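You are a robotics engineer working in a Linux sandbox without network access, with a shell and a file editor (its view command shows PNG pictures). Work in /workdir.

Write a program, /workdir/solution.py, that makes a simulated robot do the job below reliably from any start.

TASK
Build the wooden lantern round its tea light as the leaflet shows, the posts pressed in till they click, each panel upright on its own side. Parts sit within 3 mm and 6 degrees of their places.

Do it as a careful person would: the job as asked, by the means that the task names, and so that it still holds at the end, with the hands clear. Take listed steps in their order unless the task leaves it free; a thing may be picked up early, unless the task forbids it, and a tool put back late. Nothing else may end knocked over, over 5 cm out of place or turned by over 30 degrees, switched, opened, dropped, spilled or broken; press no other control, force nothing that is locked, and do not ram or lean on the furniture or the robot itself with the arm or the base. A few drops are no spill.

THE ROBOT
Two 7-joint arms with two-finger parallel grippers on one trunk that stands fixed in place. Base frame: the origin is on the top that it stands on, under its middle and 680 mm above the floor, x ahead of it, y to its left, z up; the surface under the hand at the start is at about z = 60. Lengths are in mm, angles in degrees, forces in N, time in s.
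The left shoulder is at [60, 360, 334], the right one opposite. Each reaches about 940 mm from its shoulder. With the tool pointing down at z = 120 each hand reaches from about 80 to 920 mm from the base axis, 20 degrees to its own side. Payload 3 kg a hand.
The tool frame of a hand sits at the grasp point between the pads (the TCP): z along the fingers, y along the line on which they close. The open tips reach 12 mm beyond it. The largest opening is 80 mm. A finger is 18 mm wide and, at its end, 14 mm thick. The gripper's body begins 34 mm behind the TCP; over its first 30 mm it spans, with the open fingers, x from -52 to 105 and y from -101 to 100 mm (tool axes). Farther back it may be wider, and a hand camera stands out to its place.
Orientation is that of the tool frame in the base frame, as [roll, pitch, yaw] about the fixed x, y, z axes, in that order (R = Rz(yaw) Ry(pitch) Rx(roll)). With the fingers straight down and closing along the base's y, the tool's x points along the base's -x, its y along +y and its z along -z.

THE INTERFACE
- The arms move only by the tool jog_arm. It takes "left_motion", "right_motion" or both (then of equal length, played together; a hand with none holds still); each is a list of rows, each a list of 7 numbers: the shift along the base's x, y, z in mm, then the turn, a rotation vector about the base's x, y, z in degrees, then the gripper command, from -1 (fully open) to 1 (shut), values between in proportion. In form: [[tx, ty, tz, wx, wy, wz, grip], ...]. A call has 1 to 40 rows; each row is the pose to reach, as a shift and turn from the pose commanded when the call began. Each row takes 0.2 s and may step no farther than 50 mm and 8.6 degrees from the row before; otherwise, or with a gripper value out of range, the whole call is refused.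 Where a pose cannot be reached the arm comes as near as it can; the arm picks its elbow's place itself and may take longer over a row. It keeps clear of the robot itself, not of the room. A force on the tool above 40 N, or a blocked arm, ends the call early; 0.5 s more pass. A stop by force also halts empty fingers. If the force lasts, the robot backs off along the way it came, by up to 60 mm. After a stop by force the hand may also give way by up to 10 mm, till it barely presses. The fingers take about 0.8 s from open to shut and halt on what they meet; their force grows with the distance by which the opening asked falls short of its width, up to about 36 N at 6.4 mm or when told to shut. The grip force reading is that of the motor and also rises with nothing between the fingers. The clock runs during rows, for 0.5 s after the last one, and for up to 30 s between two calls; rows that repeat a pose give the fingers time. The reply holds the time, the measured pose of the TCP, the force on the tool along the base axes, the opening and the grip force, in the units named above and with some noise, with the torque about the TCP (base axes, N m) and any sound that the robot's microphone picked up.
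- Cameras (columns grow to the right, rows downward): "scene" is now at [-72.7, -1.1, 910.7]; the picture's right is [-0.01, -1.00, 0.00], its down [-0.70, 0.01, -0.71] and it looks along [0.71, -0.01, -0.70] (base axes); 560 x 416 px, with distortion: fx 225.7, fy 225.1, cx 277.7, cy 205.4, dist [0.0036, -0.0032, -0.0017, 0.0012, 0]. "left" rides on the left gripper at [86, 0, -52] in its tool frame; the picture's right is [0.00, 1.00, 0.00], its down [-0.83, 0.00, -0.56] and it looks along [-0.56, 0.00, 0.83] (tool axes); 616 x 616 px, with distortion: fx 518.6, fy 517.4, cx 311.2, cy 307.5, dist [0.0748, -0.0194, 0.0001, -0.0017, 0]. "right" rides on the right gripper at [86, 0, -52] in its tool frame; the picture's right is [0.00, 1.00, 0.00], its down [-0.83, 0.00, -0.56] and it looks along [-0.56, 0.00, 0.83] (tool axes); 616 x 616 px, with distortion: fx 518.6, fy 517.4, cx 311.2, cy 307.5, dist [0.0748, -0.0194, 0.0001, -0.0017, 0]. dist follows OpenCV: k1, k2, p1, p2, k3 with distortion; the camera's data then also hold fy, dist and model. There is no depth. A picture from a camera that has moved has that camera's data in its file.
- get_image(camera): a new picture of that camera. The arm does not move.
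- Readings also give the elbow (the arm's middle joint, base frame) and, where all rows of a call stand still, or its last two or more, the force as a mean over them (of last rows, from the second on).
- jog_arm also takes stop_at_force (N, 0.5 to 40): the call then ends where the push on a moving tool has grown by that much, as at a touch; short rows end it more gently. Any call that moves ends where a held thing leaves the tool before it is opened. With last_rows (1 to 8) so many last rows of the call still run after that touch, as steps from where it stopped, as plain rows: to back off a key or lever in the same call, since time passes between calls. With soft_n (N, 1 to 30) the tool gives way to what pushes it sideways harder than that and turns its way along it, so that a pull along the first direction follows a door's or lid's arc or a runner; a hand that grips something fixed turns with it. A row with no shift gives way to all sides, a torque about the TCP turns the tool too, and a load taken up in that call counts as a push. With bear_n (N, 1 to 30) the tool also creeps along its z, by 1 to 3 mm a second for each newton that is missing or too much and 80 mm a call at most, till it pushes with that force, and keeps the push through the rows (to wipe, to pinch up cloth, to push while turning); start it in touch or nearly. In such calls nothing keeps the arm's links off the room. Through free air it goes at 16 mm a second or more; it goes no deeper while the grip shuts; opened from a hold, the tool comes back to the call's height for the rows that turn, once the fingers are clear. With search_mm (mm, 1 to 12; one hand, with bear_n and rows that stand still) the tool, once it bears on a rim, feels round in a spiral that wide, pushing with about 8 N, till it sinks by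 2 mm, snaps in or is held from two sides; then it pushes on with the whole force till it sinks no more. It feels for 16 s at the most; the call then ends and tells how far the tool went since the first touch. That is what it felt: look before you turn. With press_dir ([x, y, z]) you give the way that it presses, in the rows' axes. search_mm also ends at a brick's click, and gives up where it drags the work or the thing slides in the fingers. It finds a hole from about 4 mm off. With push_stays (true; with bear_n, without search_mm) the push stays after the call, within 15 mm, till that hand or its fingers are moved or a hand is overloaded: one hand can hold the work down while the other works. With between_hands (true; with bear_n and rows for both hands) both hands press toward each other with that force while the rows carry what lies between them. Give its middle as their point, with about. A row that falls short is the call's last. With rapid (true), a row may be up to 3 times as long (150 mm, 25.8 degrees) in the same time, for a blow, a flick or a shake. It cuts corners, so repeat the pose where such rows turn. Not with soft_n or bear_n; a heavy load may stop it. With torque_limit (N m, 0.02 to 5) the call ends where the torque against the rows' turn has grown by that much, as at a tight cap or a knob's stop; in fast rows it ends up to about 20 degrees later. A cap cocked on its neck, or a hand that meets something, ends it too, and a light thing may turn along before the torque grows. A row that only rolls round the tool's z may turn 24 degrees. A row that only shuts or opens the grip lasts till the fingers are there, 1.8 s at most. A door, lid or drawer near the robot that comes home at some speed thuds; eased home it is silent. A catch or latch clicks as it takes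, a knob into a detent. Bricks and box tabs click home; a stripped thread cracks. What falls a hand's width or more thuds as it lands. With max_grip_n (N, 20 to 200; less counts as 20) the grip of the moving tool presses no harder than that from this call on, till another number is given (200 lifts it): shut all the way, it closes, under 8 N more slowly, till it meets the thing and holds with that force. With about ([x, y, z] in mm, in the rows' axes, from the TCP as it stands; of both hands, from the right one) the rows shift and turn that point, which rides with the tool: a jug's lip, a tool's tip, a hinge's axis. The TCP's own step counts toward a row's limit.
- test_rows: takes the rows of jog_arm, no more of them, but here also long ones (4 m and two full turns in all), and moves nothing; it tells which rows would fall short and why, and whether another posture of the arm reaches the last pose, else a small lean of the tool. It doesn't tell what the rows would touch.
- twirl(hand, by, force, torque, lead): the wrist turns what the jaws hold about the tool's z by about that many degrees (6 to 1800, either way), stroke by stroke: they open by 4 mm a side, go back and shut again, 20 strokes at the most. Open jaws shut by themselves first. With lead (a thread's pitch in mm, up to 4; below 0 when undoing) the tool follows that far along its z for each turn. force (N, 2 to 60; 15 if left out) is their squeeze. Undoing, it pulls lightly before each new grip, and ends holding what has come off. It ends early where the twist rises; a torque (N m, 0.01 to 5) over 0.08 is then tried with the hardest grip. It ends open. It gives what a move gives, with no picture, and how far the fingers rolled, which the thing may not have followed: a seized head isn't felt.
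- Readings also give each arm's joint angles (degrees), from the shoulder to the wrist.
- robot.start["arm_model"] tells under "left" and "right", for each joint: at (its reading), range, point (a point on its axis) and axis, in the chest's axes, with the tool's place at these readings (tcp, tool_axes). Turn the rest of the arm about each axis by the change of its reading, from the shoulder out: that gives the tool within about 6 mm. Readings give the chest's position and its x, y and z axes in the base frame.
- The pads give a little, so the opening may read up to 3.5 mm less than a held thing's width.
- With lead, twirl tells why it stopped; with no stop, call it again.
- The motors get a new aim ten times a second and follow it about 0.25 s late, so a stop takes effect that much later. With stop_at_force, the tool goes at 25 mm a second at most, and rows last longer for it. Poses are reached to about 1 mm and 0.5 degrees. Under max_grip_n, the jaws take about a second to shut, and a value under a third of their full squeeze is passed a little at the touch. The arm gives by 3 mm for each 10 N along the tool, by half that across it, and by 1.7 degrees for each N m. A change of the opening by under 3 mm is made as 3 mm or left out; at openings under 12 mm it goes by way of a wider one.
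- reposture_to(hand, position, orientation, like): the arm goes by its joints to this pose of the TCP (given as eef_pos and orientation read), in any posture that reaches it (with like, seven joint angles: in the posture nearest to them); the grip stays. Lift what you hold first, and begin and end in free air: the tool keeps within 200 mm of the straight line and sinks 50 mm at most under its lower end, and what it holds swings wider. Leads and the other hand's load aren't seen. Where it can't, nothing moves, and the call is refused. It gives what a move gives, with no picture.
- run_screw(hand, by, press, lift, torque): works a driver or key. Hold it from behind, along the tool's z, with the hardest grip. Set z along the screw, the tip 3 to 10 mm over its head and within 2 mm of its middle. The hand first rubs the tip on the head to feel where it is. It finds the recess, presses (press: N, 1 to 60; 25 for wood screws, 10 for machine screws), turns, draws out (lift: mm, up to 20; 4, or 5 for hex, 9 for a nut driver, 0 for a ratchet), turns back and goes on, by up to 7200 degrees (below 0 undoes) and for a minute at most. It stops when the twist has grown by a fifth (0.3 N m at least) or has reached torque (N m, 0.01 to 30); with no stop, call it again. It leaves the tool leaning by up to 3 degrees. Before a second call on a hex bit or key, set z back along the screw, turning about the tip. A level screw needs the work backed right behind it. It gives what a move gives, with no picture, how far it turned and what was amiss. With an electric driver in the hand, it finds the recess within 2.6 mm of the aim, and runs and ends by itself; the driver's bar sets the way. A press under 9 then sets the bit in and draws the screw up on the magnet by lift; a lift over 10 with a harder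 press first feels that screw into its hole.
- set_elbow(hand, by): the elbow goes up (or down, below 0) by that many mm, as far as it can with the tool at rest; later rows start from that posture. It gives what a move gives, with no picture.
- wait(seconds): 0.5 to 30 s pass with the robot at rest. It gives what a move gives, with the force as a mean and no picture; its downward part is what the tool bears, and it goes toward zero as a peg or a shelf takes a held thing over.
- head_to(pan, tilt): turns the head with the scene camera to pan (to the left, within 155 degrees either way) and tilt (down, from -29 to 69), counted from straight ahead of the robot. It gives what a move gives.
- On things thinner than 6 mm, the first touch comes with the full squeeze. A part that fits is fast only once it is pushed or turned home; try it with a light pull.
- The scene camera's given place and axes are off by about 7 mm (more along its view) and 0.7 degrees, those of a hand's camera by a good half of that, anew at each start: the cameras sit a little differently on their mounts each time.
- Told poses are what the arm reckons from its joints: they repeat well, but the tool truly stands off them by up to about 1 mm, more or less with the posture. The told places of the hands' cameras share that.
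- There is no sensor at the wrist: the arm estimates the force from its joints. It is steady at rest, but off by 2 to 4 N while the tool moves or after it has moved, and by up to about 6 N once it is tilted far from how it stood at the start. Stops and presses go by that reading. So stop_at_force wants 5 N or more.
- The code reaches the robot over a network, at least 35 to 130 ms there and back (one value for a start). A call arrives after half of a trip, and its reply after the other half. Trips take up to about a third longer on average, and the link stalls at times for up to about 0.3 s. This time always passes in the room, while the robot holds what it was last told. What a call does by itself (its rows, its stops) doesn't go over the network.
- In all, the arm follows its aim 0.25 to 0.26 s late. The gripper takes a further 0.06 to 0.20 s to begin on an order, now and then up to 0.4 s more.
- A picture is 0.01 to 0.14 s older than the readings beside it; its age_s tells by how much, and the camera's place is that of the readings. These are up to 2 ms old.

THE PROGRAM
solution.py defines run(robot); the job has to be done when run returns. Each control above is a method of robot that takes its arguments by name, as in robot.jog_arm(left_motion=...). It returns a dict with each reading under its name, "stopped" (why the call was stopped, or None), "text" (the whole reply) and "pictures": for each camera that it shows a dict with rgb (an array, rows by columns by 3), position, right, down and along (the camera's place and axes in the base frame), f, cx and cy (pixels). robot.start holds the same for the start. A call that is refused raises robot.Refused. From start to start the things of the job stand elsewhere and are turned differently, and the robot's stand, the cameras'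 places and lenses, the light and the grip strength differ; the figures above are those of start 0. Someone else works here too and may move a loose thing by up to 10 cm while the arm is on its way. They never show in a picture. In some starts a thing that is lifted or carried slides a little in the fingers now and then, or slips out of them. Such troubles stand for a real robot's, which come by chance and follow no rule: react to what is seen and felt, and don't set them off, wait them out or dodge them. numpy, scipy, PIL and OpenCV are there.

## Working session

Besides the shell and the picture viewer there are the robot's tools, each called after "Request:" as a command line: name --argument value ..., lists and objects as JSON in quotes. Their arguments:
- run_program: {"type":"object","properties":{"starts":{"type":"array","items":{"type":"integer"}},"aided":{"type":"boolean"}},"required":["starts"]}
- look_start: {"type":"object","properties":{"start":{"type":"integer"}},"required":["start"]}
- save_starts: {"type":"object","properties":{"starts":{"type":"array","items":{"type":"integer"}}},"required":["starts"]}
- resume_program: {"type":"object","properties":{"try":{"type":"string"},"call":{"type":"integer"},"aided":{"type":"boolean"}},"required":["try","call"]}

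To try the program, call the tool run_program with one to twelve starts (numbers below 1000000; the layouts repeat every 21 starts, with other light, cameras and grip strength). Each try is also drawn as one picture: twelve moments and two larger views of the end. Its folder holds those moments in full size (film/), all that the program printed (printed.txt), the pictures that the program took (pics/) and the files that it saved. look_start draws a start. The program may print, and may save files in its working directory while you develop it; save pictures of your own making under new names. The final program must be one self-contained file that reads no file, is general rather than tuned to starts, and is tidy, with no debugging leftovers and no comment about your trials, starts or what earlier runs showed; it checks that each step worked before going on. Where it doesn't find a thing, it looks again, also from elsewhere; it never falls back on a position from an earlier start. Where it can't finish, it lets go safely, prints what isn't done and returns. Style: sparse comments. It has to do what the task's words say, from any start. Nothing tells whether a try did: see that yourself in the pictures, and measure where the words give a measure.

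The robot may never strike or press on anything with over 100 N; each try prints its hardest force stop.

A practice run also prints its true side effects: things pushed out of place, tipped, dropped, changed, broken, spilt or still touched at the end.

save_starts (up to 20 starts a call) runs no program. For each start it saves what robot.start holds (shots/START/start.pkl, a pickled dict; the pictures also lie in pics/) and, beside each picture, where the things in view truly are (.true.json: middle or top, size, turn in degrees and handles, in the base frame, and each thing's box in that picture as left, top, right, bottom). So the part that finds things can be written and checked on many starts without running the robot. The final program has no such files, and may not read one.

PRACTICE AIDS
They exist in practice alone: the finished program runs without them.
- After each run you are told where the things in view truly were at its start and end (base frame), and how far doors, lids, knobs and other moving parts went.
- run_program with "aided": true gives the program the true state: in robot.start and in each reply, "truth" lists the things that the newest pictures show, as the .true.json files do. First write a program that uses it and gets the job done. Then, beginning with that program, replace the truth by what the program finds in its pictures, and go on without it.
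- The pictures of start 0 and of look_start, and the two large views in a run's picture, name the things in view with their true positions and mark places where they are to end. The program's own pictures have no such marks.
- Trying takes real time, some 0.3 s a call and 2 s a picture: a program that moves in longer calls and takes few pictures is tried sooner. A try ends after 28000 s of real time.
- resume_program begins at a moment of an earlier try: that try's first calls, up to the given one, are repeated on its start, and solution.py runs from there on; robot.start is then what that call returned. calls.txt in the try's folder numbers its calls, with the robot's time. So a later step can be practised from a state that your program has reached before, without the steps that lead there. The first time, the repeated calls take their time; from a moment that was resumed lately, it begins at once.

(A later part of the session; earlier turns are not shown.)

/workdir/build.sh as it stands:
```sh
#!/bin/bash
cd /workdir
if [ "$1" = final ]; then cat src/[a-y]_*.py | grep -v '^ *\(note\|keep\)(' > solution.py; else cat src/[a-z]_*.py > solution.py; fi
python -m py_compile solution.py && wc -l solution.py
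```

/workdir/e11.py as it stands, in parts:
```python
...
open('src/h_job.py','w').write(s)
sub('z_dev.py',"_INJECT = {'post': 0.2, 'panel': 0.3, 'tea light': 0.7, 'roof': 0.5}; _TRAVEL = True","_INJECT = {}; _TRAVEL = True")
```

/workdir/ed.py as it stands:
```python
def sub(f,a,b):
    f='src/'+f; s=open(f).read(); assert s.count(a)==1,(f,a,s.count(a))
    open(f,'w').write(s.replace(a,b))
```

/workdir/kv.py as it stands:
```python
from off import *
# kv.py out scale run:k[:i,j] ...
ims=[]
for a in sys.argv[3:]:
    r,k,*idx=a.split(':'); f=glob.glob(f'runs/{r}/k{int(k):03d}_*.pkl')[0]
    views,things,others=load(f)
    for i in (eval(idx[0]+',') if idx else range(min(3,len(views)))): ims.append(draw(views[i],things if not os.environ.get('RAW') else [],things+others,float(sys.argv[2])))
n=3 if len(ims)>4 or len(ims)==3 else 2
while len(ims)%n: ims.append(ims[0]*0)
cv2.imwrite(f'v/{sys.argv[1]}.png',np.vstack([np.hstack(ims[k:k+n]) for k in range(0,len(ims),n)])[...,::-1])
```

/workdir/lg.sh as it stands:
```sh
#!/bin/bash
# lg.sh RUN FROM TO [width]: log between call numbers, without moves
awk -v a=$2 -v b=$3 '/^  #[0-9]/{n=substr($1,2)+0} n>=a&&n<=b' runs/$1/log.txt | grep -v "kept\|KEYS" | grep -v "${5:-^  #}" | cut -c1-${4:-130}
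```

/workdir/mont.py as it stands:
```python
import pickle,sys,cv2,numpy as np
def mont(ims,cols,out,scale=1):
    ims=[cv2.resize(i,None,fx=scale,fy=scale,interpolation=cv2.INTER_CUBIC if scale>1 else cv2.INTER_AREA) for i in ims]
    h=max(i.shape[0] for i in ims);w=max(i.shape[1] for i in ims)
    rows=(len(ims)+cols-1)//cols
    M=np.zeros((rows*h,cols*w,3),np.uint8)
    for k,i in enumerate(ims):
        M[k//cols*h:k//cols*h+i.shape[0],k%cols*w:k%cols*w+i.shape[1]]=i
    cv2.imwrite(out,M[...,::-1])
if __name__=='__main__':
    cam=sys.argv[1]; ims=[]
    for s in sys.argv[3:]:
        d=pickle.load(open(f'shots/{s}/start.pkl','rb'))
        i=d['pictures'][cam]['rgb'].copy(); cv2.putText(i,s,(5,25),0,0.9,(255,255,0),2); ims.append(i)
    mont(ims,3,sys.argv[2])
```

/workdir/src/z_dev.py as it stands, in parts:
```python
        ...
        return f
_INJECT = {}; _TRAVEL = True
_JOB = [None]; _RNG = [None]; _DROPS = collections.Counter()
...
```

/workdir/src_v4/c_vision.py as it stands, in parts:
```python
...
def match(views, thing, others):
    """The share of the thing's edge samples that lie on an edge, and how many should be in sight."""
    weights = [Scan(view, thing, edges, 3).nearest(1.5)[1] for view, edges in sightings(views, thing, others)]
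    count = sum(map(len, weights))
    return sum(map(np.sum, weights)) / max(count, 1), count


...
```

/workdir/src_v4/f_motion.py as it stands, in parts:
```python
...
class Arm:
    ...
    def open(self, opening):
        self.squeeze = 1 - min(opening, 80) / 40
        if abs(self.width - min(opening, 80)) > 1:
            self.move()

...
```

```bash
cd /workdir; ./lg.sh 021_start120 58 70 260 "^XX"; echo; ./lg.sh 019_start105 60 66 260 "^XX"; tail -5 runs/021_start120/printed.txt; ls runs/021_start120 | grep -v pkl
```

```text
  #58 t127.4 jog r [0. 0. 0. 0. 0. 0. 1.] -> [724.   -9.4  82.8] F [-0.2  0.2  1.3] w 36.00 28.90  
  #59 t129.0 jog r [ 0.  0. 50.  0.  0.  0.  1.] -> [724.2  -9.2 132.9] F [ 0.8  0.8 -0.2] w 36.00 29.30  
  #60 t131.3 jog r [  0.     0.   104.53   0.     0.     0.     1.  ] -> [724.2  -8.9 236.5] F [-0.3  0.8 -0.8] w 36.00 29.10  
  #61 t135.5 rep r [782.98  -1.49 211.25] -> [783.6  -1.7 210.8] F [-1.5  0.4 -0.8] w 36.00 28.70 1.50 
  #62 reposture_to REFUSED it found no way there; nothing moved
  #63 t137.1 jog r [ 9.84 -1.36 -1.54 -5.78 -7.31 19.54  1.  ] -> [793.6  -3.3 210.2] F [ 0.2  0.  -1.5] w 36.00 28.90  
  #64 t139.1 jog r [ 15.85  -3.67  -1.41  -9.28 -10.33  28.67   1.  ] -> [809.1  -6.9 208.4] F [ 1.4  0.8 -1.5] w 36.00 28.70  
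  #65 t141.2 jog r [ 16.86  -5.84   0.78 -11.17  -9.78  28.38   1.  ] -> [825.3 -12.7 208.6] F [-0.9  0.5 -1. ] w 36.00 28.40  
  #66 t143.2 jog r [ 17.51  -7.93   1.64 -12.5   -8.99  27.42   1.  ] -> [842.8 -20.3 211.3] F [-0.8  1.4 -0.7] w 36.00 28.90  
  #67 t145.2 jog r [ 16.99 -10.58   0.48 -14.21  -8.03  26.75   1.  ] -> [860.2 -31.1 211.5] F [-0.3  1.6 -0.4] w 36.00 28.70  
track base 0.72 162 [-0.6   0.09  0.24  0.   -0.02  0.09] [859.09 -30.84  59.59] -11.19
load [-0.46  0.02  0.27  0.06 -0.08  0.04] (0.81, 47) or [-1.34 -0.03  1.16  0.02  0.23  0.01] (0.83, 48)
  #70 t151.2 jog r [  -0.7     0.54 -100.92    0.34   -0.52    0.16    1.  ] -> [859.3 -30.5 110. ] F [-0.1  0.3  0.3] w 36.00 28.60  
track base 0.93 120 [-0.05 -0.05  0.34  0.06  0.04 -0.08] [859.05 -30.9   59.92] -11.27
load [-0.22 -0.05  0.17  0.05 -0.06  0.03] (0.91, 47) or [-0.79 -0.07  0.78  0.01  0.18  0.  ] (0.89, 48)

  #60 t128.5 rep l [765.76  -0.81 205.98] -> [765.7  -1.  206. ] F [-0.9  0.9 -1.9] w 36.30 23.00 0.50 
  #61 reposture_to REFUSED it found no way there; nothing moved
  #62 t130.1 jog l [ 15.9    4.82  -1.69   2.32  -8.58 -18.49   1.  ] -> [781.5   4.2 204.9] F [-2.   0.4 -1. ] w 36.30 22.60  
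  #63 t132.1 jog l [ 23.94   8.48  -0.55   4.72 -12.47 -27.82   1.  ] -> [805.   13.1 203.2] F [-2.4  1.2 -1. ] w 36.30 23.30  
  #64 t134.0 jog l [ 24.36  11.38   2.49   6.77 -12.6  -27.19   1.  ] -> [830.2  23.7 206.3] F [-2.   0.5 -0.2] w 36.30 22.80  
  #65 t135.8 jog l [ 22.92  16.02   1.73   8.41 -11.98 -25.74   1.  ] -> [853.1  39.5 207.5] F [-0.9  0.  -1.7] w 36.30 22.90  
  #66 t137.5 jog l [ 23.31  19.33   3.52  10.49 -12.03 -25.16   1.  ] -> [875.9  59.1 210.8] F [-2.4 -0.5 -2.1] w 36.30 22.90  
track base 0.73 162 [-0.16  0.29  1.23 -0.    0.01  0.06] [876.72  58.84  60.38] -4.19
load [-0.61 -0.03 -0.22  0.03 -0.03  0.02] (0.77, 36) or [-0.9  -0.02 -0.05  0.03 -0.17  0.01] (0.79, 36)
Setback: the heart slipped out of the fingers.
The lantern is built.
calls.txt
film
film.png
log.txt
pics
printed.txt
solution.py
```

```bash
cd /workdir; python - <<'EOF'
from ed import sub
sub('z_dev.py',"_INJECT = {}; _TRAVEL = True","_INJECT = {'post': 0.05, 'panel': 0.05, 'tea light': 0.1, 'roof': 0.1}; _TRAVEL = False")
EOF
./build.sh
```

```text
2188 solution.py
```

Request:
run_program --starts '[22,25,28,36,38,41]' --aided true

```text
start 22: the program ran to its end; ended at 1348 s after 825 calls; force stops 1, the hardest at 40 N; side effects: none; picture: runs/022_start22/film.png
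truly, at the start (base frame, mm): lantern base middle [176.0, -39.0, 6.0], turned 126.0 degrees; battery tea light middle [409.0, -81.0, 18.0], turned -34.0 degrees; fir panel middle [457.0, -185.0, 49.0], turned -95.0 degrees; house panel middle [447.0, -289.0, 49.0], turned -95.0 degrees; star panel middle [380.0, 178.0, 49.0], turned -74.0 degrees; heart panel middle [409.0, 78.0, 49.0], turned -74.0 degrees; lantern roof middle [228.0, -218.0, 17.0], turned -103.0 degrees; corner post middle [177.0, 159.0, 58.0], turned -68.0 degrees; corner post middle [233.0, 182.0, 58.0], turned -68.0 degrees; corner post middle [200.0, 104.0, 58.0], turned -68.0 degrees; corner post middle [255.0, 126.0, 58.0], turned -68.0 degrees; panel holder middle [452.0, -237.0, 11.0], turned -95.0 degrees; leaflet middle [614.0, -60.0, 133.0], turned -90.0 degrees; panel holder middle [394.0, 128.0, 11.0], turned -74.0 degrees; letter t type middle [355.0, 360.0, 12.0], turned -97.0 degrees; brass heart middle [367.0, 420.0, 12.0], turned -86.0 degrees
truly, at the end (base frame, mm): lantern base middle [360.0, -105.0, 6.0], turned 129.0 degrees; fir panel middle [327.0, -132.0, 57.0], turned -51.0 degrees; star panel middle [333.0, -73.0, 57.0], turned -141.0 degrees; lantern roof middle [360.0, -106.0, 119.0], turned -51.0 degrees; corner post middle [419.0, -112.0, 57.0], turned -141.0 degrees; corner post middle [353.0, -164.0, 57.0], turned -141.0 degrees; corner post middle [366.0, -46.0, 57.0], turned -51.0 degrees; corner post middle [301.0, -99.0, 57.0], turned -52.0 degrees; leaflet middle [544.0, 600.0, 133.0], turned -90.0 degrees
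Setback: the tea light did not enter.
Setback: the fir slipped out of the fingers.
Setback: the house slipped out of the fingers.
Setback: the star slipped out of the fingers.
Setback: the heart slipped out of the fingers.
Setback: the roof slipped out of the fingers.
The lantern is built.

start 25: the program ran to its end; ended at 1096 s after 711 calls; force stops 0; side effects: none; picture: runs/022_start25/film.png
truly, at the start (base frame, mm): lantern base middle [253.0, -35.0, 6.0], turned 78.0 degrees; battery tea light middle [445.0, -28.0, 18.0], turned -86.0 degrees; fir panel middle [387.0, -196.0, 49.0], turned -106.0 degrees; house panel middle [358.0, -296.0, 49.0], turned -106.0 degrees; star panel middle [367.0, 225.0, 49.0], turned -78.0 degrees; heart panel middle [389.0, 124.0, 49.0], turned -78.0 degrees; lantern roof middle [182.0, -210.0, 17.0], turned 165.0 degrees; corner post middle [211.0, 183.0, 58.0], turned -82.0 degrees; corner post middle [270.0, 191.0, 58.0], turned -82.0 degrees; corner post middle [219.0, 124.0, 58.0], turned -82.0 degrees; corner post middle [278.0, 132.0, 58.0], turned -82.0 degrees; leaflet middle [594.0, -69.0, 133.0], turned -85.0 degrees; panel holder middle [378.0, 174.0, 11.0], turned -78.0 degrees; letter t type middle [355.0, 360.0, 12.0], turned -97.0 degrees; panel holder middle [372.0, -246.0, 11.0], turned -106.0 degrees; brass heart middle [367.0, 420.0, 12.0], turned -86.0 degrees
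truly, at the end (base frame, mm): lantern base middle [251.0, -34.0, 6.0], turned 78.0 degrees; fir panel middle [210.0, -26.0, 57.0], turned -102.0 degrees; lantern roof middle [251.0, -34.0, 119.0], turned 168.0 degrees; corner post middle [301.0, -2.0, 57.0], turned -102.0 degrees; corner post middle [283.0, -84.0, 57.0], turned -103.0 degrees; corner post middle [219.0, 15.0, 57.0], turned -102.0 degrees; corner post middle [201.0, -67.0, 57.0], turned -12.0 degrees; leaflet middle [544.0, 600.0, 133.0], turned -90.0 degrees
Setback: the tea light is not where it was.
Setback: the tea light slipped out of the fingers.
Setback: the post slipped out of the fingers.
Setback: the post slipped out of the fingers.
Setback: the fir slipped out of the fingers.
Setback: the star slipped out of the fingers.
Setback: the roof slipped out of the fingers.
The lantern is built.

start 28: the program ran to its end; ended at 812 s after 493 calls; force stops 0; side effects: wj lantern base on the floor; wj light on the floor; wj post on the floor; wj post on the floor; picture: runs/022_start28/film.png
truly, at the start (base frame, mm): lantern base middle [242.0, -59.0, 6.0], turned 45.0 degrees; battery tea light middle [461.0, -47.0, 18.0], turned -107.0 degrees; fir panel middle [431.0, -227.0, 49.0], turned -111.0 degrees; house panel middle [394.0, -324.0, 49.0], turned -111.0 degrees; star panel middle [395.0, 168.0, 49.0], turned -67.0 degrees; heart panel middle [436.0, 73.0, 49.0], turned -67.0 degrees; lantern roof middle [250.0, -256.0, 17.0], turned -43.0 degrees; corner post middle [230.0, 201.0, 58.0], turned -91.0 degrees; corner post middle [290.0, 201.0, 58.0], turned -91.0 degrees; corner post middle [229.0, 141.0, 58.0], turned -91.0 degrees; corner post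 middle [289.0, 141.0, 58.0], turned -91.0 degrees; panel holder middle [412.0, -276.0, 11.0], turned -111.0 degrees; leaflet middle [614.0, -60.0, 133.0], turned -90.0 degrees; panel holder middle [416.0, 121.0, 11.0], turned -67.0 degrees; letter t type middle [355.0, 360.0, 12.0], turned -97.0 degrees; brass heart middle [367.0, 420.0, 12.0], turned -86.0 degrees
truly, at the end (base frame, mm): lantern base middle [637.0, -528.0, -682.0], turned 7.0 degrees; fir panel middle [431.0, -227.0, 49.0], turned -111.0 degrees; house panel middle [394.0, -324.0, 49.0], turned -111.0 degrees; star panel middle [395.0, 168.0, 49.0], turned -67.0 degrees; heart panel middle [436.0, 73.0, 49.0], turned -67.0 degrees; lantern roof middle [250.0, -256.0, 17.0], turned -43.0 degrees; corner post middle [696.0, -563.0, -644.0], turned -172.0 degrees; corner post middle [686.0, -480.0, -644.0], turned -175.0 degrees; corner post middle [679.0, -481.0, -728.0], turned -173.0 degrees; leaflet middle [544.0, 600.0, 133.0], turned -90.0 degrees
Setback: the tea light slipped out of the fingers.
Setback: the post did not enter.
Setback: the lantern is not where it was.
Setback: the post slipped out of the fingers.
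Setback: the lantern was not found.
Setback: the lantern was not found.
Setback: the lantern was not found.
Not done: post, fir, house, star, heart, roof.

start 36: the program ran to its end; ended at 1221 s after 789 calls; force stops 1, the hardest at 40 N; side effects: none; picture: runs/022_start36/film.png
truly, at the start (base frame, mm): lantern base middle [859.0, -31.0, 66.0], turned 79.0 degrees; battery tea light middle [725.0, -9.0, 78.0], turned -178.0 degrees; fir panel middle [638.0, 79.0, 109.0], turned 95.0 degrees; house panel middle [628.0, 182.0, 109.0], turned 95.0 degrees; star panel middle [669.0, -223.0, 109.0], turned 105.0 degrees; heart panel middle [642.0, -122.0, 109.0], turned 105.0 degrees; lantern roof middle [814.0, 223.0, 77.0], turned 179.0 degrees; corner post middle [844.0, -232.0, 118.0], turned 91.0 degrees; corner post middle [784.0, -234.0, 118.0], turned 91.0 degrees; corner post middle [842.0, -172.0, 118.0], turned 91.0 degrees; corner post middle [782.0, -174.0, 118.0], turned 91.0 degrees; leaflet middle [461.0, 8.0, 193.0], turned 89.0 degrees; panel holder middle [656.0, -172.0, 71.0], turned 105.0 degrees; letter t type middle [695.0, -410.0, 72.0], turned 83.0 degrees; brass heart middle [683.0, -470.0, 72.0], turned 94.0 degrees; panel holder middle [633.0, 131.0, 71.0], turned 95.0 degrees
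truly, at the end (base frame, mm): lantern base middle [758.0, 92.0, 66.0], turned 79.0 degrees; house panel middle [765.0, 133.0, 117.0], turned -11.0 degrees; heart panel middle [717.0, 100.0, 117.0], turned 79.0 degrees; lantern roof middle [758.0, 91.0, 179.0], turned 169.0 degrees; corner post middle [725.0, 141.0, 117.0], turned 79.0 degrees; corner post middle [791.0, 43.0, 117.0], turned 80.0 degrees; corner post middle [709.0, 58.0, 117.0], turned 79.0 degrees; corner post middle [807.0, 125.0, 117.0], turned 79.0 degrees; leaflet middle [506.0, -650.0, 193.0], turned 90.0 degrees
Setback: the tea light slipped out of the fingers.
Setback: the house slipped out of the fingers.
Setback: the star slipped out of the fingers.
The lantern is built.

start 38: the program ran to its end; ended at 1850 s after 1101 calls; force stops 0; side effects: none; picture: runs/022_start38/film.png
truly, at the start (base frame, mm): lantern base middle [856.0, 55.0, 66.0], turned 142.0 degrees; battery tea light middle [644.0, 31.0, 78.0], turned 56.0 degrees; fir panel middle [631.0, 144.0, 109.0], turned 86.0 degrees; house panel middle [638.0, 248.0, 109.0], turned 86.0 degrees; star panel middle [632.0, -233.0, 109.0], turned 91.0 degrees; heart panel middle [630.0, -129.0, 109.0], turned 91.0 degrees; lantern roof middle [835.0, 289.0, 77.0], turned -99.0 degrees; corner post middle [787.0, -173.0, 118.0], turned 106.0 degrees; corner post middle [730.0, -191.0, 118.0], turned 106.0 degrees; corner post middle [770.0, -116.0, 118.0], turned 106.0 degrees; corner post middle [713.0, -133.0, 118.0], turned 106.0 degrees; panel holder middle [634.0, 196.0, 71.0], turned 86.0 degrees; leaflet middle [469.0, 12.0, 193.0], turned 93.0 degrees; panel holder middle [631.0, -181.0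, 71.0], turned 91.0 degrees; post holder middle [750.0, -153.0, 71.0], turned 106.0 degrees; letter t type middle [695.0, -410.0, 72.0], turned 83.0 degrees
truly, at the end (base frame, mm): lantern base middle [568.0, -48.0, 83.0], turned -87.0 degrees; fir panel middle [543.0, -49.0, 143.0], turned -87.0 degrees; house panel middle [635.0, 252.0, 109.0], turned -94.0 degrees; star panel middle [636.0, -236.0, 109.0], turned 82.0 degrees; heart panel middle [654.0, -139.0, 109.0], turned 82.0 degrees; lantern roof middle [835.0, 289.0, 77.0], turned -99.0 degrees; corner post middle [545.0, -91.0, 144.0], turned -88.0 degrees; corner post middle [541.0, -7.0, 144.0], turned -177.0 degrees; corner post middle [625.0, -88.0, 119.0], turned -88.0 degrees; corner post middle [621.0, -4.0, 119.0], turned -88.0 degrees; leaflet middle [506.0, -650.0, 193.0], turned 90.0 degrees
Setback: the tea light slipped out of the fingers.
Setback: the fir slipped out of the fingers.
Setback: the house did not enter.
Setback: the lantern is not where it was.
Setback: the part cannot be brought to its seat as it is held.
Setback: the lantern is not where it was.
Setback: the lantern is not where it was.
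Setback: the lantern is not where it was.
Setback: the lantern is not where it was.
Setback: the lantern is not where it was.
Setback: the lantern is not where it was.
Setback: the lantern is not where it was.
Setback: the lantern is not where it was.
Setback: the lantern is not where it was.
Setback: the lantern is not where it was.
Setback: the lantern is not where it was.
Not done: house, star, heart, roof.

start 41: the program ran to its end; ended at 2050 s after 1133 calls; force stops 0; side effects: none; picture: runs/022_start41/film.png
truly, at the start (base frame, mm): lantern base middle [851.0, -40.0, 66.0], turned 44.0 degrees; battery tea light middle [815.0, 112.0, 78.0], turned -16.0 degrees; fir panel middle [635.0, 216.0, 109.0], turned 101.0 degrees; house panel middle [615.0, 318.0, 109.0], turned 101.0 degrees; star panel middle [602.0, -190.0, 109.0], turned 89.0 degrees; heart panel middle [604.0, -86.0, 109.0], turned 89.0 degrees; lantern roof middle [831.0, 254.0, 77.0], turned 157.0 degrees; corner post middle [782.0, -239.0, 118.0], turned 86.0 degrees; corner post middle [722.0, -235.0, 118.0], turned 86.0 degrees; corner post middle [787.0, -179.0, 118.0], turned 86.0 degrees; corner post middle [727.0, -175.0, 118.0], turned 86.0 degrees; leaflet middle [506.0, -650.0, 193.0], turned 90.0 degrees; foiled travel journal middle [485.0, -940.0, 67.0], turned 94.0 degrees; leaflet middle [448.0, 30.0, 193.0], turned 93.0 degrees; panel holder middle [625.0, 267.0, 71.0], turned 101.0 degrees; letter a type middle [683.0, -590.0, 72.0], turned 99.0 degrees
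truly, at the end (base frame, mm): lantern base middle [636.0, 45.0, 66.0], turned 3.0 degrees; fir panel middle [678.0, 47.0, 117.0], turned 94.0 degrees; house panel middle [634.0, 87.0, 117.0], turned 3.0 degrees; heart panel middle [594.0, 42.0, 117.0], turned 93.0 degrees; lantern roof middle [636.0, 44.0, 179.0], turned -177.0 degrees; corner post middle [592.0, 84.0, 117.0], turned -87.0 degrees; corner post middle [680.0, 5.0, 117.0], turned 94.0 degrees; corner post middle [596.0, 0.0, 117.0], turned 93.0 degrees; corner post middle [675.0, 89.0, 117.0], turned 92.0 degrees; leaflet middle [506.0, -650.0, 193.0], turned 90.0 degrees
Setback: the post did not enter.
Setback: the post did not enter.
Setback: the post did not enter.
Setback: the post slipped out of the fingers.
Setback: the post slipped out of the fingers.
Setback: neither arm can fit the post.
Setback: the house slipped out of the fingers.
Setback: the heart slipped out of the fingers.
Setback: the roof slipped out of the fingers.
The lantern is built.
```

```bash
cd /workdir; python st.py 022; grep -n "INJECTED\|TROUBLE" runs/022_start28/log.txt | cut -c1-120
```

```text
start22 teL2 INJ s [#73 tea light did not enter ] SLIDE poR2 poR1 INJ s poR1 poR1 s fiL1 INJ [#330 SLIP jz177] hoL1 INJ [#371 SLIP jz136] hoL0r stR1 INJ [#479 SLIP jz184] heR1 INJ [#521 SLIP rz221] SLIDE SLIDE heR31r HAND HAND roL1 INJ [#752 SLIP jz129] roL0r cpu 343 | The lantern is built.
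start25 teL2 [#47 tea light is not where it was ] teL2 INJ [#83 SLIP rz149] teL1r poR3 poR2 INJ [#205 SLIP jz198] poL6r INJ [#251 SLIP jz165] poR17r HAND s poR1 poR1 fiL1 INJ [#463 SLIP jz180] hoL1 stR1 INJ [#559 SLIP jz184] heR1 roL2 INJ [#643 SLIP rz184] roL1r cpu 213 | The lantern is built.
start28 teL3 INJ [#61 SLIP jz165] teL1r poL3 poR3 poR1 poR1 s [#277 post did not enter ] [#279 lantern is not where it was ] INJ [#333 SLIP rz583] [#384 lantern was not found ] cpu 145 | Not done: post, fir, house, 
start36 teR7 INJ [#61 SLIP rz207] teR6r SLIDE poR3 INJ INJ TOP poR2 s poR2 poR2 s fiR3 hoL2 INJ [#408 SLIP jz292] hoL2r stR0 INJ [#492 SLIP rz283] SLIDE SLIDE stR33r HAND HAND s heL1 roL1 cpu 221 | The lantern is built.
start38 SLIDE teR2 INJ [#89 SLIP jz91] teL1r poR3 poR2 INJ poR0 poR1 INJ fiL2 INJ [#374 SLIP jz246] hoL0 INJ s [#435 house did not enter ] [#437 lantern is not where it was ] [#495 part cannot be brought to its seat as it is held] SLIDE [#510 lantern is not where it was ] hoL1 [#585 lantern is not where it was ] cpu 436 | Not done: house, star, heart
start41 SLIDE teL2 poR1 INJ s [#154 post did not enter ] s [#173 post did not enter ] s poR1 INJ s [#232 post did not enter ] s poR0 [#279 SLIP jz200] poR1 [#317 SLIP jz203] poR1r [#403 neither arm can fit post ] SLIDE SLIDE SLIDE SLIDE SLIDE poR24r HAND SLIDE fiL0 hoL0 INJ [#805 SLIP jz269] stR0 heR0 INJ [#891 SLIP rz280] SLIDE SLIDE heR42r HAND HAND REF#1031 s roL2 INJ [#1108 SLIP jz208] cpu 566 | The lantern is built.
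130:INJECTED tea light [460.65 -47.53 162.96]
133:!!! TROUBLE the tea light slipped out of the fingers 
496:!!! TROUBLE the post did not enter 
519:!!! TROUBLE the lantern is not where it was 
688:INJECTED post [ 496.02 -521.13  548.9 ]
696:!!! TROUBLE the post slipped out of the fingers 
745:!!! TROUBLE the lantern was not found 
794:!!! TROUBLE the lantern was not found 
843:!!! TROUBLE the lantern was not found 
```

```bash
cd /workdir; ./lg.sh 022_start28 255 281 200 "^XX" | grep -v "TRUE \(fir\|house\|star\|heart\|panel\|leaf\|brass\|lantern roof\)"
```

```text
  #255 t408.9 jog r [  0.21  -0.47 -31.8   -0.12  -0.11   0.03   0.05] -> [228.6 201.4 121. ] F [-1.6  0.  -0.2] w 38.00 0.00  
track post 0.57 92 [ 0.43 -0.13  0.15 -0.   -0.01 -0.11] [229.68 201.65   4.25] -0.58
  #258 t412.2 jog r [  0.97   0.23 -23.85  -0.12  -0.12  -0.08   0.05] -> [230.  201.4  96.9] F [-2.4  1.3 -0.1] w 38.00 0.10  
  #259 t413.4 jog r [-0.52  0.14 -3.65  0.08  0.37  0.02  0.05] -> [229.3 201.4  93.4] F [-0.8  0.2  0. ] w 38.00 0.10  
  #260 t415.0 jog r [0. 0. 0. 0. 0. 0. 1.] -> [229.3 201.4  93.4] F [-0.7  0.1  0.3] w 18.00 35.10  
  #261 t416.6 jog r [ 0.  0. 50.  0.  0.  0.  1.] -> [229.6 201.6 143.1] F [-1.7 -0.5 -1.8] w 18.00 35.30  
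      TRUE corner post 230 202 108 -90 0
  #262 t418.8 jog r [ 0.    0.   84.38  0.    0.    0.    1.  ] -> [228.9 201.4 228. ] F [ 0.3 -0.1 -1.3] w 18.00 35.10  
      TRUE corner post 230 201 193 -90 0
  #263 t420.8 rep r [241.21  -0.09 218.97] -> [241.3  -0.5 218.7] F [-0.1 -0.5 -0.3] w 18.00 35.40 1.20 
      TRUE corner post 242 -1 184 -136 0
track lantern 0.79 256 [ 0.05  0.62 -0.18  0.12 -0.01  0.02] [240.45 -59.13  -0.26] 44.09
load [-0.43  0.03 -0.17 -0.02 -0.07  0.01] (0.75, 82) or [-0.34  0.02 -0.56 -0.   -0.34 -0.01] (0.75, 82)
  #266 t427.0 jog r [   0.14    0.29 -101.96   -0.13   -0.21    0.1     1.  ] -> [241.4   0.3 117.1] F [ 0.2 -1.   1.2] w 18.00 35.20  
      TRUE corner post 242 0 82 -136 0
track lantern 0.84 168 [ 0.05 -0.17  0.26  0.06 -0.05 -0.08] [240.51 -59.3   -0.  ] 44.01
load [-0.06 -0.05 -0.12 -0.01  0.01 -0.01] (0.70, 82) or [ 0.03 -0.05 -0.38 -0.01 -0.24 -0.01] (0.71, 82)
  #269 t429.7 jog r [  0.09  -0.58 -13.35   0.1    0.15   0.01   1.  ] -> [241.4  -0.2 104. ] F [-1.  -0.5 -0.4] w 17.60 34.40  
      TRUE lantern base 240 -59 6 44 0
      TRUE corner post 241 0 58 -136 0
  #270 t430.5 jog r [ 0.09 -0.08 -0.05  0.03  0.22  0.01  1.  ] -> [241.6  -0.5 103.9] F [-1.1 -0.8  0.4] w 17.40 35.20  
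track lantern 0.82 150 [-0.1  -0.06 -0.16  0.   -0.08  0.04] [240.4  -59.36  -0.16] 44.06
load [-0.45  0.02 -0.39  0.08  0.18  0.  ] (0.60, 78) or [ 1.08  0.05 10.44  0.05  1.91  0.02] (0.67, 94)
  #273 t432.6 jog r [ 0.32 -0.27 -0.5   0.1  -0.1   0.06  1.  ] -> [241.6  -0.4 103.8] F [-1.5 -1.2  2.8] w 17.40 34.70  
  #274 t433.5 jog r [ 0.22 -0.37 -0.4   0.03 -0.17  0.06  1.  ] -> [241.8  -0.8 103.7] F [-0.9  0.2  3.4] w 17.40 35.10  
before [  0.28  -0.14 -11.3   -0.11  -0.17   0.06]
  #275 t434.3 jog r [-0. -0. -2.  0.  0.  0.  1.] -> [242.2  -0.1 103.6] F [-1.5 -1.5  8.5] w 17.40 34.90  
  #276 t435.1 jog r [-0. -0. -2.  0.  0.  0.  1.] -> [242.2  -0.6 102.4] F [-2.5 -1.5 10.4] w 17.40 35.40  
    TEXT heard: snap
      TRUE corner post 242 0 57 -136 0
      TRUE corner post 240 -119 57 -136 0
entry 2.70 10.00 [-2.5 -1.5 10.4]
  #277 t451.9 jog r [0. 0. 0. 0. 0. 0. 1.] -> [242.5   0.5 102.7] F [-3.  -1.5  8.6] w 17.40 34.80  
    TEXT the right tool went since the first touch: [0.3, 1.0, -0.1]
      TRUE lantern base 241 -59 6 44 0
      TRUE battery tea light 242 -59 25 -123 0
      TRUE corner post 242 1 57 -136 0
      TRUE corner post 182 -58 57 -46 0
      TRUE corner post 240 -118 57 -136 0
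searched 10.30 [-3.  -1.5  8.6]
!!! TROUBLE the post did not enter 
  #278 t454.8 jog r [  0.     0.   124.16   0.     0.     0.     1.  ] -> [242.5  -0.1 223.7] F [ 0.7 -0.5 -3.6] w 17.40 34.70  
      TRUE lantern base 242 -59 127 45 0
      TRUE battery tea light 242 -59 146 -122 0
      TRUE corner post 242 0 178 -136 0
      TRUE corner post 182 -59 178 -46 0
      TRUE corner post 301 -60 178 -135 0
      TRUE corner post 241 -119 178 -135 0
  #279 t455.7 rep r [241.82  -0.77 218.4 ] -> [241.2  -0.7 218.8] F [ 0.5 -0.4 -2.7] w 17.40 35.40 1.50 
      TRUE lantern base 240 -60 122 45 0
      TRUE battery tea light 241 -60 141 -122 0
      TRUE corner post 241 0 173 -136 0
      TRUE corner post 181 -59 173 -46 0
      TRUE corner post 300 -60 173 -135 0
      TRUE corner post 240 -119 174 -135 0
      TRUE lantern base 241 -60 122 45 0
      TRUE battery tea light 242 -60 141 -122 0
      TRUE corner post 242 -1 173 -136 0
      TRUE corner post 182 -60 173 -46 0
      TRUE corner post 301 -61 173 -135 0
      TRUE corner post 241 -119 173 -135 0
track lantern 0.14 311 [-3.52  5.68  0.04  0.05  0.08  2.07] [236.89 -53.69  -0.12] 46.13
!!! TROUBLE the lantern is not where it was 
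```

```bash
cd /workdir; ./lg.sh 022_start38 418 440 170 "^XX" | grep -v "TRUE \(star\|heart\|panel\|leaf\|brass\|lantern roof\|corner\|batt\|post h\)"; echo; ./lg.sh 022_start41 140 156 170 "^XX" | grep -v "TRUE \(fir\|house\|star\|heart\|panel\|leaf\|brass\|lantern roof\|batt\|post h\)"
```

```text
  #420 t614.1 jog l [  0.42   0.09 -19.38   0.14  -0.01  -0.02   1.  ] -> [700.7  23.9 260.1] F [0.3 1.  1.4] w 4.00 36.60  
      TRUE house panel 701 24 223 51 1
      TRUE house panel 701 25 223 51 1
track lantern 0.85 611 [ 0.08 -0.01 -0.12 -0.02 -0.01  0.02] [733.53  -1.97  60.08] -38.62
load [ 0.05 -0.01 -0.07  0.01 -0.01  0.02] (0.94, 66) or [ 0.18 -0.01 -0.53  0.01 -0.18  0.01] (0.94, 66)
  #423 t616.5 jog l [  0.04   0.34 -12.98  -0.37  -0.02   0.01   1.  ] -> [700.6  24.3 247.7] F [1.5 0.6 0.8] w 4.00 36.90  
      TRUE house panel 701 25 210 51 0
  #424 t617.3 jog l [ 0.04 -0.06 -0.58  0.13 -0.03  0.01  1.  ] -> [700.6  24.3 246.1] F [0.4 0.4 0.7] w 4.00 37.70  
      TRUE house panel 701 25 208 51 0
  #425 t618.1 jog l [ 0.04 -0.06  1.02  0.13 -0.03  0.01  1.  ] -> [700.3  24.6 247.3] F [-1.   0.6  0.1] w 4.00 37.40  
      TRUE house panel 701 25 210 51 0
track lantern 0.85 585 [-0.23  0.19 -0.11  0.    0.04 -0.  ] [733.29  -1.78  59.98] -38.62
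load [ 0.92  0.01 -0.14 -0.01  0.33 -0.  ] (0.90, 66) or [ 0.69  0.01  0.26 -0.01  0.44  0.01] (0.89, 66)
  #428 t620.1 jog l [-0.21 -0.53 -0.3  -0.12  0.22  0.01  1.  ] -> [700.3  23.5 247.2] F [ 0.3 -1.3  1.1] w 4.00 36.80  
      TRUE house panel 700 24 209 51 0
  #429 t620.9 jog l [-0.11  0.57 -0.3  -0.12  0.22  0.01  1.  ] -> [700.2  24.5 246.7] F [0.2 0.4 0.8] w 4.00 37.10  
      TRUE house panel 700 25 209 51 0
INJECTED house [700.77  24.69 209.47]
  #432 t624.2 jog l [-0.01 -0.42  0.2  -0.13 -0.28  0.01  1.  ] -> [700.3  24.3 246.9] F [-0.4  0.5  1.3] w 3.00 36.70  
      TRUE house panel 696 19 197 51 11
before [ -0.53  -0.3  -93.    -0.06   0.3    0.01]
  #433 t625.0 jog l [-0. -0. -2.  0.  0.  0.  1.] -> [700.3  24.2 246.7] F [-1.   0.7  4.4] w 3.00 37.30  
      TRUE house panel 696 19 196 51 11
  #434 t625.7 jog l [-0. -0. -2.  0.  0.  0.  1.] -> [700.5  24.  246.7] F [-1.3  0.9  6.5] w 3.00 36.60  
entry 3.80 92.80 [-1.3  0.9  6.5]
  #435 t642.5 jog l [0. 0. 0. 0. 0. 0. 1.] -> [699.4  25.9 243.7] F [-2.5 -2.8  8.2] w 3.00 36.60  
    TEXT the left tool went since the first touch: [-1.1, 1.9, -3.1]
      TRUE lantern base 731 -3 66 140 0
      TRUE fir panel 758 30 117 140 0
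      TRUE house panel 695 20 194 50 10
searched 89.80 [-2.5 -2.8  8.2]
!!! TROUBLE the house did not enter 
  #436 t643.9 jog l [ 0.    0.   38.67  0.    0.    0.    1.  ] -> [700.9  28.4 277.5] F [ 0.6  1.9 -3.1] w 3.00 36.70  
      TRUE lantern base 730 4 98 140 2
      TRUE fir panel 758 35 149 140 2
      TRUE house panel 696 23 228 50 11
  #437 t644.7 rep l [700.19  24.08 278.9 ] -> [700.3  23.8 279.4] F [ 2.7  2.1 -3.5] w 3.00 36.90 3.00 
      TRUE lantern base 729 1 100 141 3
      TRUE fir panel 756 32 151 141 3
      TRUE house panel 695 19 230 51 11
      TRUE lantern base 728 2 99 141 3
      TRUE fir panel 756 33 150 141 3
      TRUE house panel 695 19 229 51 11
track lantern 0.23 702 [-6.14  0.11 -0.34 -0.03  0.11  2.92] [727.15  -1.68  59.64] -35.71
!!! TROUBLE the lantern is not where it was 
  #440 t649.8 rep l [692.11 -21.93 368.62] -> [692.1 -21.7 368.7] F [ 1.6  4.5 -0.9] w 3.00 36.90 0.50 
      TRUE lantern base 797 -1 219 122 35
      TRUE fir panel 803 -1 285 122 35
      TRUE house panel 711 -10 323 30 45
      TRUE fir panel 803 -1 284 122 35
      TRUE house panel 710 -11 323 30 45

  #141 t244.3 jog r [   0.45   -0.36 -102.07   -0.06   -0.16    0.07    1.  ] -> [724.8  27.6 177. ] F [ 0.6 -0.9  0.7] w 18.00 27.90  
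      TRUE corner post 725 27 141 134 0
track lantern 0.93 145 [-0.05  0.07  0.28  0.01 -0.05 -0.06] [664.92  28.13  60.52] 44.33
load [-0.17  0.    0.03  0.03 -0.09  0.01] (0.77, 75) or [-0.12  0.   -0.21  0.03 -0.27  0.  ] (0.78, 75)
  #144 t246.6 jog r [ -0.02  -0.16 -12.81  -0.13  -0.25   0.02   1.  ] -> [724.7  27.4 163.7] F [ 0.   0.4 -0.1] w 18.00 27.90  
      TRUE corner post 725 27 128 134 0
INJECTED post [724.85  26.92 128.12]
  #147 t249.9 jog r [-0.02  0.04  0.59 -0.27  0.18  0.02  1.  ] -> [725.1  27.  164.5] F [0.  0.8 0.6] w 17.60 28.10  
      TRUE corner post 724 28 118 134 0
  #148 t250.6 jog r [-0.42  0.44 -0.21  0.29  0.03 -0.08  1.  ] -> [725.2  27.6 164.6] F [0.2 0.5 0.7] w 17.60 28.30  
      TRUE lantern base 665 29 66 45 0
      TRUE corner post 724 29 118 134 0
track lantern 0.90 125 [ 0.17  0.64  0.04 -0.01 -0.05  0.48] [665.09  28.78  60.56] 44.80
load [-0.53 -0.22 -0.23  0.07  0.23 -0.01] (0.64, 71) or [-0.4  -0.26 10.18  0.11  1.66 -0.02] (0.68, 93)
  #151 t252.6 jog r [ 0.23  0.1  -0.34  0.04  0.12  0.38  1.  ] -> [725.1  27.9 164.5] F [-0.8  0.7  0.2] w 17.60 28.40  
      TRUE corner post 724 29 118 135 0
before [  0.04   0.06 -11.34   0.04   0.12  -0.12]
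  #152 t253.3 jog r [-0. -0. -2.  0.  0.  0.  1.] -> [725.2  27.9 164.5] F [-1.4  0.2  3.1] w 17.60 27.90  
  #153 t254.1 jog r [-0. -0. -2.  0.  0.  0.  1.] -> [725.3  28.  164.4] F [-2.1 -0.2  6.4] w 17.60 27.50  
entry 3.90 11.25 [-2.1 -0.2  6.4]
  #154 t270.8 jog r [0. 0. 0. 0. 0. 0. 1.] -> [725.9  28.1 162.1] F [-1.9 -0.9  8.3] w 17.60 28.30  
    TEXT the right tool went since the first touch: [0.6, 0.1, -2.4]
      TRUE lantern base 664 27 66 45 0
      TRUE corner post 724 28 118 134 1
searched 8.95 [-1.9 -0.9  8.3]
!!! TROUBLE the post did not enter 
  #155 t273.6 jog r [  0.     0.   125.73   0.     0.     0.     1.  ] -> [725.3  27.9 281.4] F [2.1 0.  2.2] w 17.60 27.40  
      TRUE lantern base 663 27 66 45 0
      TRUE corner post 723 28 238 135 1
  #156 t274.4 rep r [725.31  27.89 279.15] -> [725.5  27.8 279.4] F [ 1.2 -0.6  2.8] w 17.60 27.90 1.30 
      TRUE corner post 724 28 236 135 1
      TRUE corner post 724 28 235 135 1
track lantern 0.82 161 [-0.86 -1.66  0.04  0.    0.    0.66] [664.23  27.12  60.61] 45.47
load [-0.49  0.77 -0.21 -0.28  0.05  0.07] (0.58, 71) or [-1.04  0.81  8.01 -0.36 -0.3   0.12] (0.58, 92)
```

```bash
cd /workdir; cat > t20.py <<'EOF'
import glob,re,numpy as np
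np.set_printoptions(precision=1,suppress=True,linewidth=200)
tot=0
for d in sorted(glob.glob('runs/01[3-9]_*')+glob.glob('runs/02*_*')):
    try: L=open(d+'/log.txt').read().split('\n')
    except: continue
    kind=None;call=0;inj=False;kept=''
    for l in L:
        if l.startswith('=== plan'): kind=l.split()[2]; inj=False
        if l.startswith('INJ'): inj=True
        m=re.match(r'  #(\d+).* w ([\d.]+)',l)
        if m: call,w=m.groups()
        if 'kept' in l: kept=l.split()[-1]
        m=re.match(r'load \[(.*?)\] \((.*?), (\d+)\) or \[(.*?)\] \((.*?), (\d+)\)',l)
        if m:
            tot+=1
            a,b=np.array(m[1].split(),float),np.array(m[4].split(),float)
            dd=a-b
            if (np.abs(dd[:3]).max()>3 or np.abs(dd[3:5]).max()>2.5) and float(m[5])>float(m[2])-0.01: print(d[5:],call,kept[:4],kind,'INJ'*inj,w,b[[0,2,4]],m[2],m[3],m[5],m[6],'ACC' if float(m[5])>max(float(m[2])+.12,.5) else '')
print(tot)
EOF
python t20.py
```

```text
015_start13 223 k032 post  18.00 [2.8 0.5 2.7] 0.75 84 0.76 82 
015_start16 61 k005 tea  35.70 [ -0.9  -4.4 -12.1] 0.73 32 0.91 12 ACC
015_start18 128 k016 post  18.00 [ 0.1 -2.2  4.8] 0.70 66 0.84 66 ACC
016_start23 192 k025 post INJ 17.60 [-1.   5.2 -2.7] 0.64 71 0.92 74 ACC
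016_start23 539 k083 roof INJ 23.00 [-0.1 11.6  0.1] 0.07 55 0.69 99 ACC
016_start4 79 k008 tea INJ 36.00 [-0.8  3.6 -0.6] 0.29 38 0.84 40 ACC
018_start14 337 k046 post  18.00 [ 2.4 -6.   2.4] 0.64 78 0.83 62 ACC
018_start14 340 k047 post  18.00 [ 1.6 -0.   2.5] 0.83 62 0.84 62 
018_start14 730 k102 roof  23.20 [ 5.4 -2.   4.2] 0.28 95 0.51 94 ACC
018_start14 752 k105 roof  23.20 [-3.4  0.6  2.1] 0.42 94 0.45 95 
018_start14 772 k108 roof  23.20 [-1.8  1.2 -3. ] 0.36 97 0.44 93 
018_start14 775 k109 roof  23.20 [-7.5  3.  -5. ] 0.38 97 0.57 98 ACC
018_start14 793 k111 roof  23.20 [-0.  -0.1 -4.2] 0.38 95 0.48 87 
018_start14 796 k112 roof  23.20 [ 0.6 -0.2 -4.7] 0.37 98 0.66 88 ACC
018_start14 801 k113 roof  23.20 [-3.1 -0.3 -0.7] 0.62 88 0.64 90 
018_start14 814 k114 roof  23.20 [-2.1 -1.  -5.2] 0.41 86 0.61 87 ACC
018_start14 836 k117 roof  23.20 [ 2.8 -1.2  4.1] 0.43 88 0.62 85 ACC
018_start14 881 k124 roof  23.20 [-2.2  0.3 -5.3] 0.40 86 0.64 89 ACC
018_start14 898 k126 roof  23.20 [-3.2 -1.1 -9.8] 0.37 93 0.39 104 
018_start14 901 k127 roof  23.20 [-1.6 -0.3 -5.7] 0.35 94 0.59 102 ACC
018_start14 921 k129 roof  22.90 [ -1.3  -1.7 -16.7] 0.23 106 0.32 106 
018_start14 924 k130 roof  22.90 [-1.8 -0.9 -9.2] 0.35 100 0.42 104 
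018_start14 929 k131 roof  22.90 [-0.6 -0.6 -4.9] 0.41 103 0.64 100 ACC
018_start14 963 k135 roof  22.90 [1.8 1.1 4.6] 0.41 97 0.70 100 ACC
018_start17 153 k017 tea  36.00 [-1.6  0.6 -4.8] 0.41 52 0.84 52 ACC
018_start20 596 k079 house  4.10 [ 0.9 -6.4  1.1] 0.92 141 0.96 126 
018_start6 505 k071 star  4.00 [ 1.4 -4.6 -1.1] 0.84 112 0.90 114 
018_start6 547 k078 heart  4.00 [ 1.1 -4.4 -1.6] 0.79 119 0.90 122 
018_start9 468 k068 star  4.00 [ 4.2 -2.   1.1] 0.74 120 0.80 125 
019_start107 650 k093 heart  4.00 [ 0.9 -3.4 -1.3] 0.79 118 0.88 119 
019_start107 655 k094 heart  4.00 [ 0.8 -3.2 -1.2] 0.85 117 0.93 119 
019_start108 233 k033 post  18.20 [ 0.2 -1.9  5.3] 0.60 72 0.89 66 ACC
020_start117 273 k041 fir  4.00 [ 0.8 -3.4 -1.3] 0.90 132 0.94 132 
021_start120 176 k023 post  18.20 [ 2.  -3.5  1.8] 0.80 68 0.81 64 
021_start125 378 k054 house  4.00 [ 0.1 -2.9 -2.7] 0.70 131 0.76 131 
021_start125 381 k055 house  4.00 [-0.  -2.6 -4.5] 0.76 130 0.78 134 
021_start125 384 k056 house  4.00 [ 1.7 -3.5 -1. ] 0.75 131 0.77 134 
022_start22 75 k008 tea INJ 35.40 [-0.5  4.1 -0.7] 0.15 52 0.73 60 ACC
022_start28 270 k040 post  17.40 [ 1.1 10.4  1.9] 0.60 78 0.67 94 
022_start41 148 k018 post INJ 17.60 [-0.4 10.2  1.7] 0.64 71 0.68 93 
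022_start41 156 k019 post INJ 17.60 [-1.   8.  -0.3] 0.58 71 0.58 92 
022_start41 159 k020 post INJ 17.60 [-0.3  8.2  0.5] 0.66 71 0.67 90 
022_start41 178 k023 post INJ 17.60 [0.9 5.6 0.3] 0.75 71 0.79 83 
022_start41 183 k024 post INJ 17.60 [-0.1  5.8 -0.3] 0.67 71 0.70 79 
022_start41 234 k032 post INJ 17.60 [0.1 5.3 0.7] 0.54 77 0.55 83 
022_start41 237 k033 post INJ 17.60 [-1.   6.4  0.5] 0.63 77 0.70 90 
022_start41 242 k034 post INJ 17.60 [0.8 6.8 1.9] 0.69 77 0.74 86 
022_start41 1057 k142 heart  4.00 [7.  1.3 7.3] 0.71 66 0.98 64 ACC
1414
```

```bash
cd /workdir; F="TRUE \(panel\|leaf\|brass\|lantern\|corner\|batt\|post h\)"; ./lg.sh 018_start6 503 520 150 "^XX" | grep -v "$F" | head -24; echo; ./lg.sh 021_start125 376 392 150 "^  #\|^track"; echo;  ./lg.sh 019_start107 645 665 150 "^  #\|^track"
```

```text
  #503 t748.4 jog r [ 0.    0.   95.02  0.    0.    0.    1.  ] -> [339.9 223.1 231.5] F [ 0.7 -0.1 -0.1] w 4.00 39.20  
      TRUE star panel 340 224 194 -84 0
  #504 t750.5 rep r [301.48 138.83 457.07] -> [301.7 139.  457. ] F [ 0.6 -0.6  0.1] w 4.00 39.00 1.10 
      TRUE star panel 310 158 426 -36 33
  #505 t752.8 rep r [127.29  25.45 218.72] -> [127.3  25.3 218.3] F [0.4 0.6 0.3] w 4.00 38.90 2.70 
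      TRUE star panel 127 25 182 45 0
track lantern 0.76 705 [ 0.05 -0.46 -0.17  0.03 -0.1  -0.11] [156.47  -4.98  -0.18] -45.12
load [-0.36  0.14 -0.2  -0.07 -0.05 -0.1 ] (0.84, 112) or [ 1.39  0.13 -4.64  0.06 -1.15  0.01] (0.90, 114)
  #508 t755.6 jog r [ -0.17  -0.24 -19.02   0.16   0.04  -0.21   1.  ] -> [127.8  25.1 199.7] F [-0.6 -0.6  2.4] w 4.00 39.70  
      TRUE star panel 128 25 163 45 0
track lantern 0.74 695 [-0.08 -0.19  0.02  0.02  0.01 -0.03] [156.39  -5.17  -0.16] -45.15
load [-0.01  0.01 -0.1  -0.01 -0.04 -0.06] (0.86, 111) or [ 0.96 -0.   -2.51  0.09 -0.62 -0.  ] (0.87, 113)
  #511 t758.1 jog r [ -0.33  -0.08 -13.38   0.22   0.03  -0.3    1.  ] -> [126.9  24.8 186.6] F [ 1.2 -1.3  1.3] w 4.00 39.00  
      TRUE star panel 126 25 150 45 1
  #512 t758.9 jog r [ 0.47  0.22 -0.28 -0.34 -0.38  0.19  1.  ] -> [127.9  24.8 186.7] F [-0.7 -1.2  0.2] w 4.00 38.60  
      TRUE star panel 128 24 150 45 0
  #513 t759.6 jog r [-0.53  0.22 -0.38  0.22  0.03  0.2   1.  ] -> [126.9  25.1 185.4] F [ 0.1 -0.5  1. ] w 4.00 39.30  
      TRUE star panel 127 25 148 45 0
      TRUE star panel 126 25 148 45 0
track lantern 0.74 699 [ 0.58  0.44  0.24 -0.01 -0.06  0.1 ] [156.97  -4.73   0.08] -45.05
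load [-0.36 -0.01 -0.12  0.08 -0.2  -0.09] (0.83, 111) or [ 0.33 -0.01 -3.07  0.15 -1.14 -0.02] (0.87, 113)
  #516 t761.8 jog r [ 0.9   0.34  1.06  0.03 -0.07 -0.21  1.  ] -> [127.9  25.4 186.9] F [-0.4 -1.3  1.1] w 4.00 39.20  
      TRUE star panel 128 25 150 45 0
  #517 t762.5 jog r [-0.1   0.14 -0.44  0.03 -0.07 -0.21  1.  ] -> [127.9  25.4 186.7] F [-0.6 -1.2  1.5] w 4.00 39.40  

load [-0.28  0.17 -0.12  0.04 -0.04 -0.15] (0.70, 131) or [ 0.1   0.2  -2.88  0.15 -2.71 -0.06] (0.76, 131)
load [ 0.02  0.01 -0.09 -0.06 -0.03 -0.09] (0.76, 130) or [-0.   -0.01 -2.65  0.23 -4.53  0.07] (0.78, 134)
load [ 0.55  0.02 -0.1   0.03  0.15  0.01] (0.75, 131) or [ 1.69  0.05 -3.54  0.17 -1.    0.07] (0.77, 134)
before [ -0.76   0.87 -92.62   0.12   0.03  -0.2 ]

load [-0.15  0.11 -0.3  -0.01 -0.08 -0.  ] (0.81, 118) or [ 0.6   0.11 -3.15  0.03 -1.17  0.07] (0.90, 119)
load [ 0.02  0.04 -0.12  0.01 -0.06  0.01] (0.79, 118) or [ 0.9   0.03 -3.41  0.04 -1.32  0.08] (0.88, 119)
load [ 0.04 -0.02 -0.21 -0.01 -0.08 -0.02] (0.85, 117) or [ 0.83 -0.03 -3.22  0.05 -1.24  0.05] (0.93, 119)
before [ -0.37  -0.57 -92.69   0.06   0.22  -0.14]
entry 0.10 84.79 [ 2.2 -1.4  2.1]
```

```bash
cd /workdir; python kv.py a 1 021_start125:55 019_start107:94 022_start28:40 022_start41:20; cat lib.py | head -30
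```

```text
import types,pickle,glob,time,sys,json,os,numpy as np,cv2
from mont import mont
np.set_printoptions(precision=2,suppress=True,linewidth=190)
S=types.ModuleType('S'); S.note=lambda *a:None; S.keep=lambda *a:None; exec(compile(''.join(open(f).read() for f in sorted(glob.glob('/workdir/src/[a-y]_*.py'))),'all','exec'),S.__dict__)
KIND={'lantern base':'base','battery tea light':'tea light','lantern roof':'roof','corner post':'post','panel holder':'panel holder','post holder':'post holder','leaflet':'leaflet',**{n+' panel':n for n in S.PANELS}}
def truth_things(tr):
    return [S.Thing(KIND[t['name']],S.pose([*t['centre'][:2],t['foot_top_z'][0]],t['yaw'])) for t in tr if t['name'] in KIND and abs(t['centre'][1])<560]
def survey(s):
    LOG,r,st=pickle.load(open(f'/workdir/runs/007_start{s}/survey.pkl','rb')); M={h:np.zeros(6) for h in S.HANDS}
    return [S.View(p,T,w,M[h]) for h,p,T,w,tr in LOG],M,truth_things(r['truth'] or LOG[0][4]),st
def draw(view,things,others=None,sc=1.5):
    im=cv2.resize(view.image.astype(np.uint8),None,fx=sc,fy=sc,interpolation=cv2.INTER_CUBIC)
    for t in things:
        for v,e in S.sightings([view],t,others if others is not None else things):
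            sn=S.Scan(v,t,e,3); m,w=sn.nearest(1.5)
            for p,k in zip(view.project(sn.points)[0],w):
                cv2.circle(im,(int(round(((p[0]+.5)*sc-.5)*16)),int(round(((p[1]+.5)*sc-.5)*16))),14,(0,255,0) if k>.5 else (255,0,255),-1,cv2.LINE_AA,4)
    return im[::-1,::-1].copy()
```

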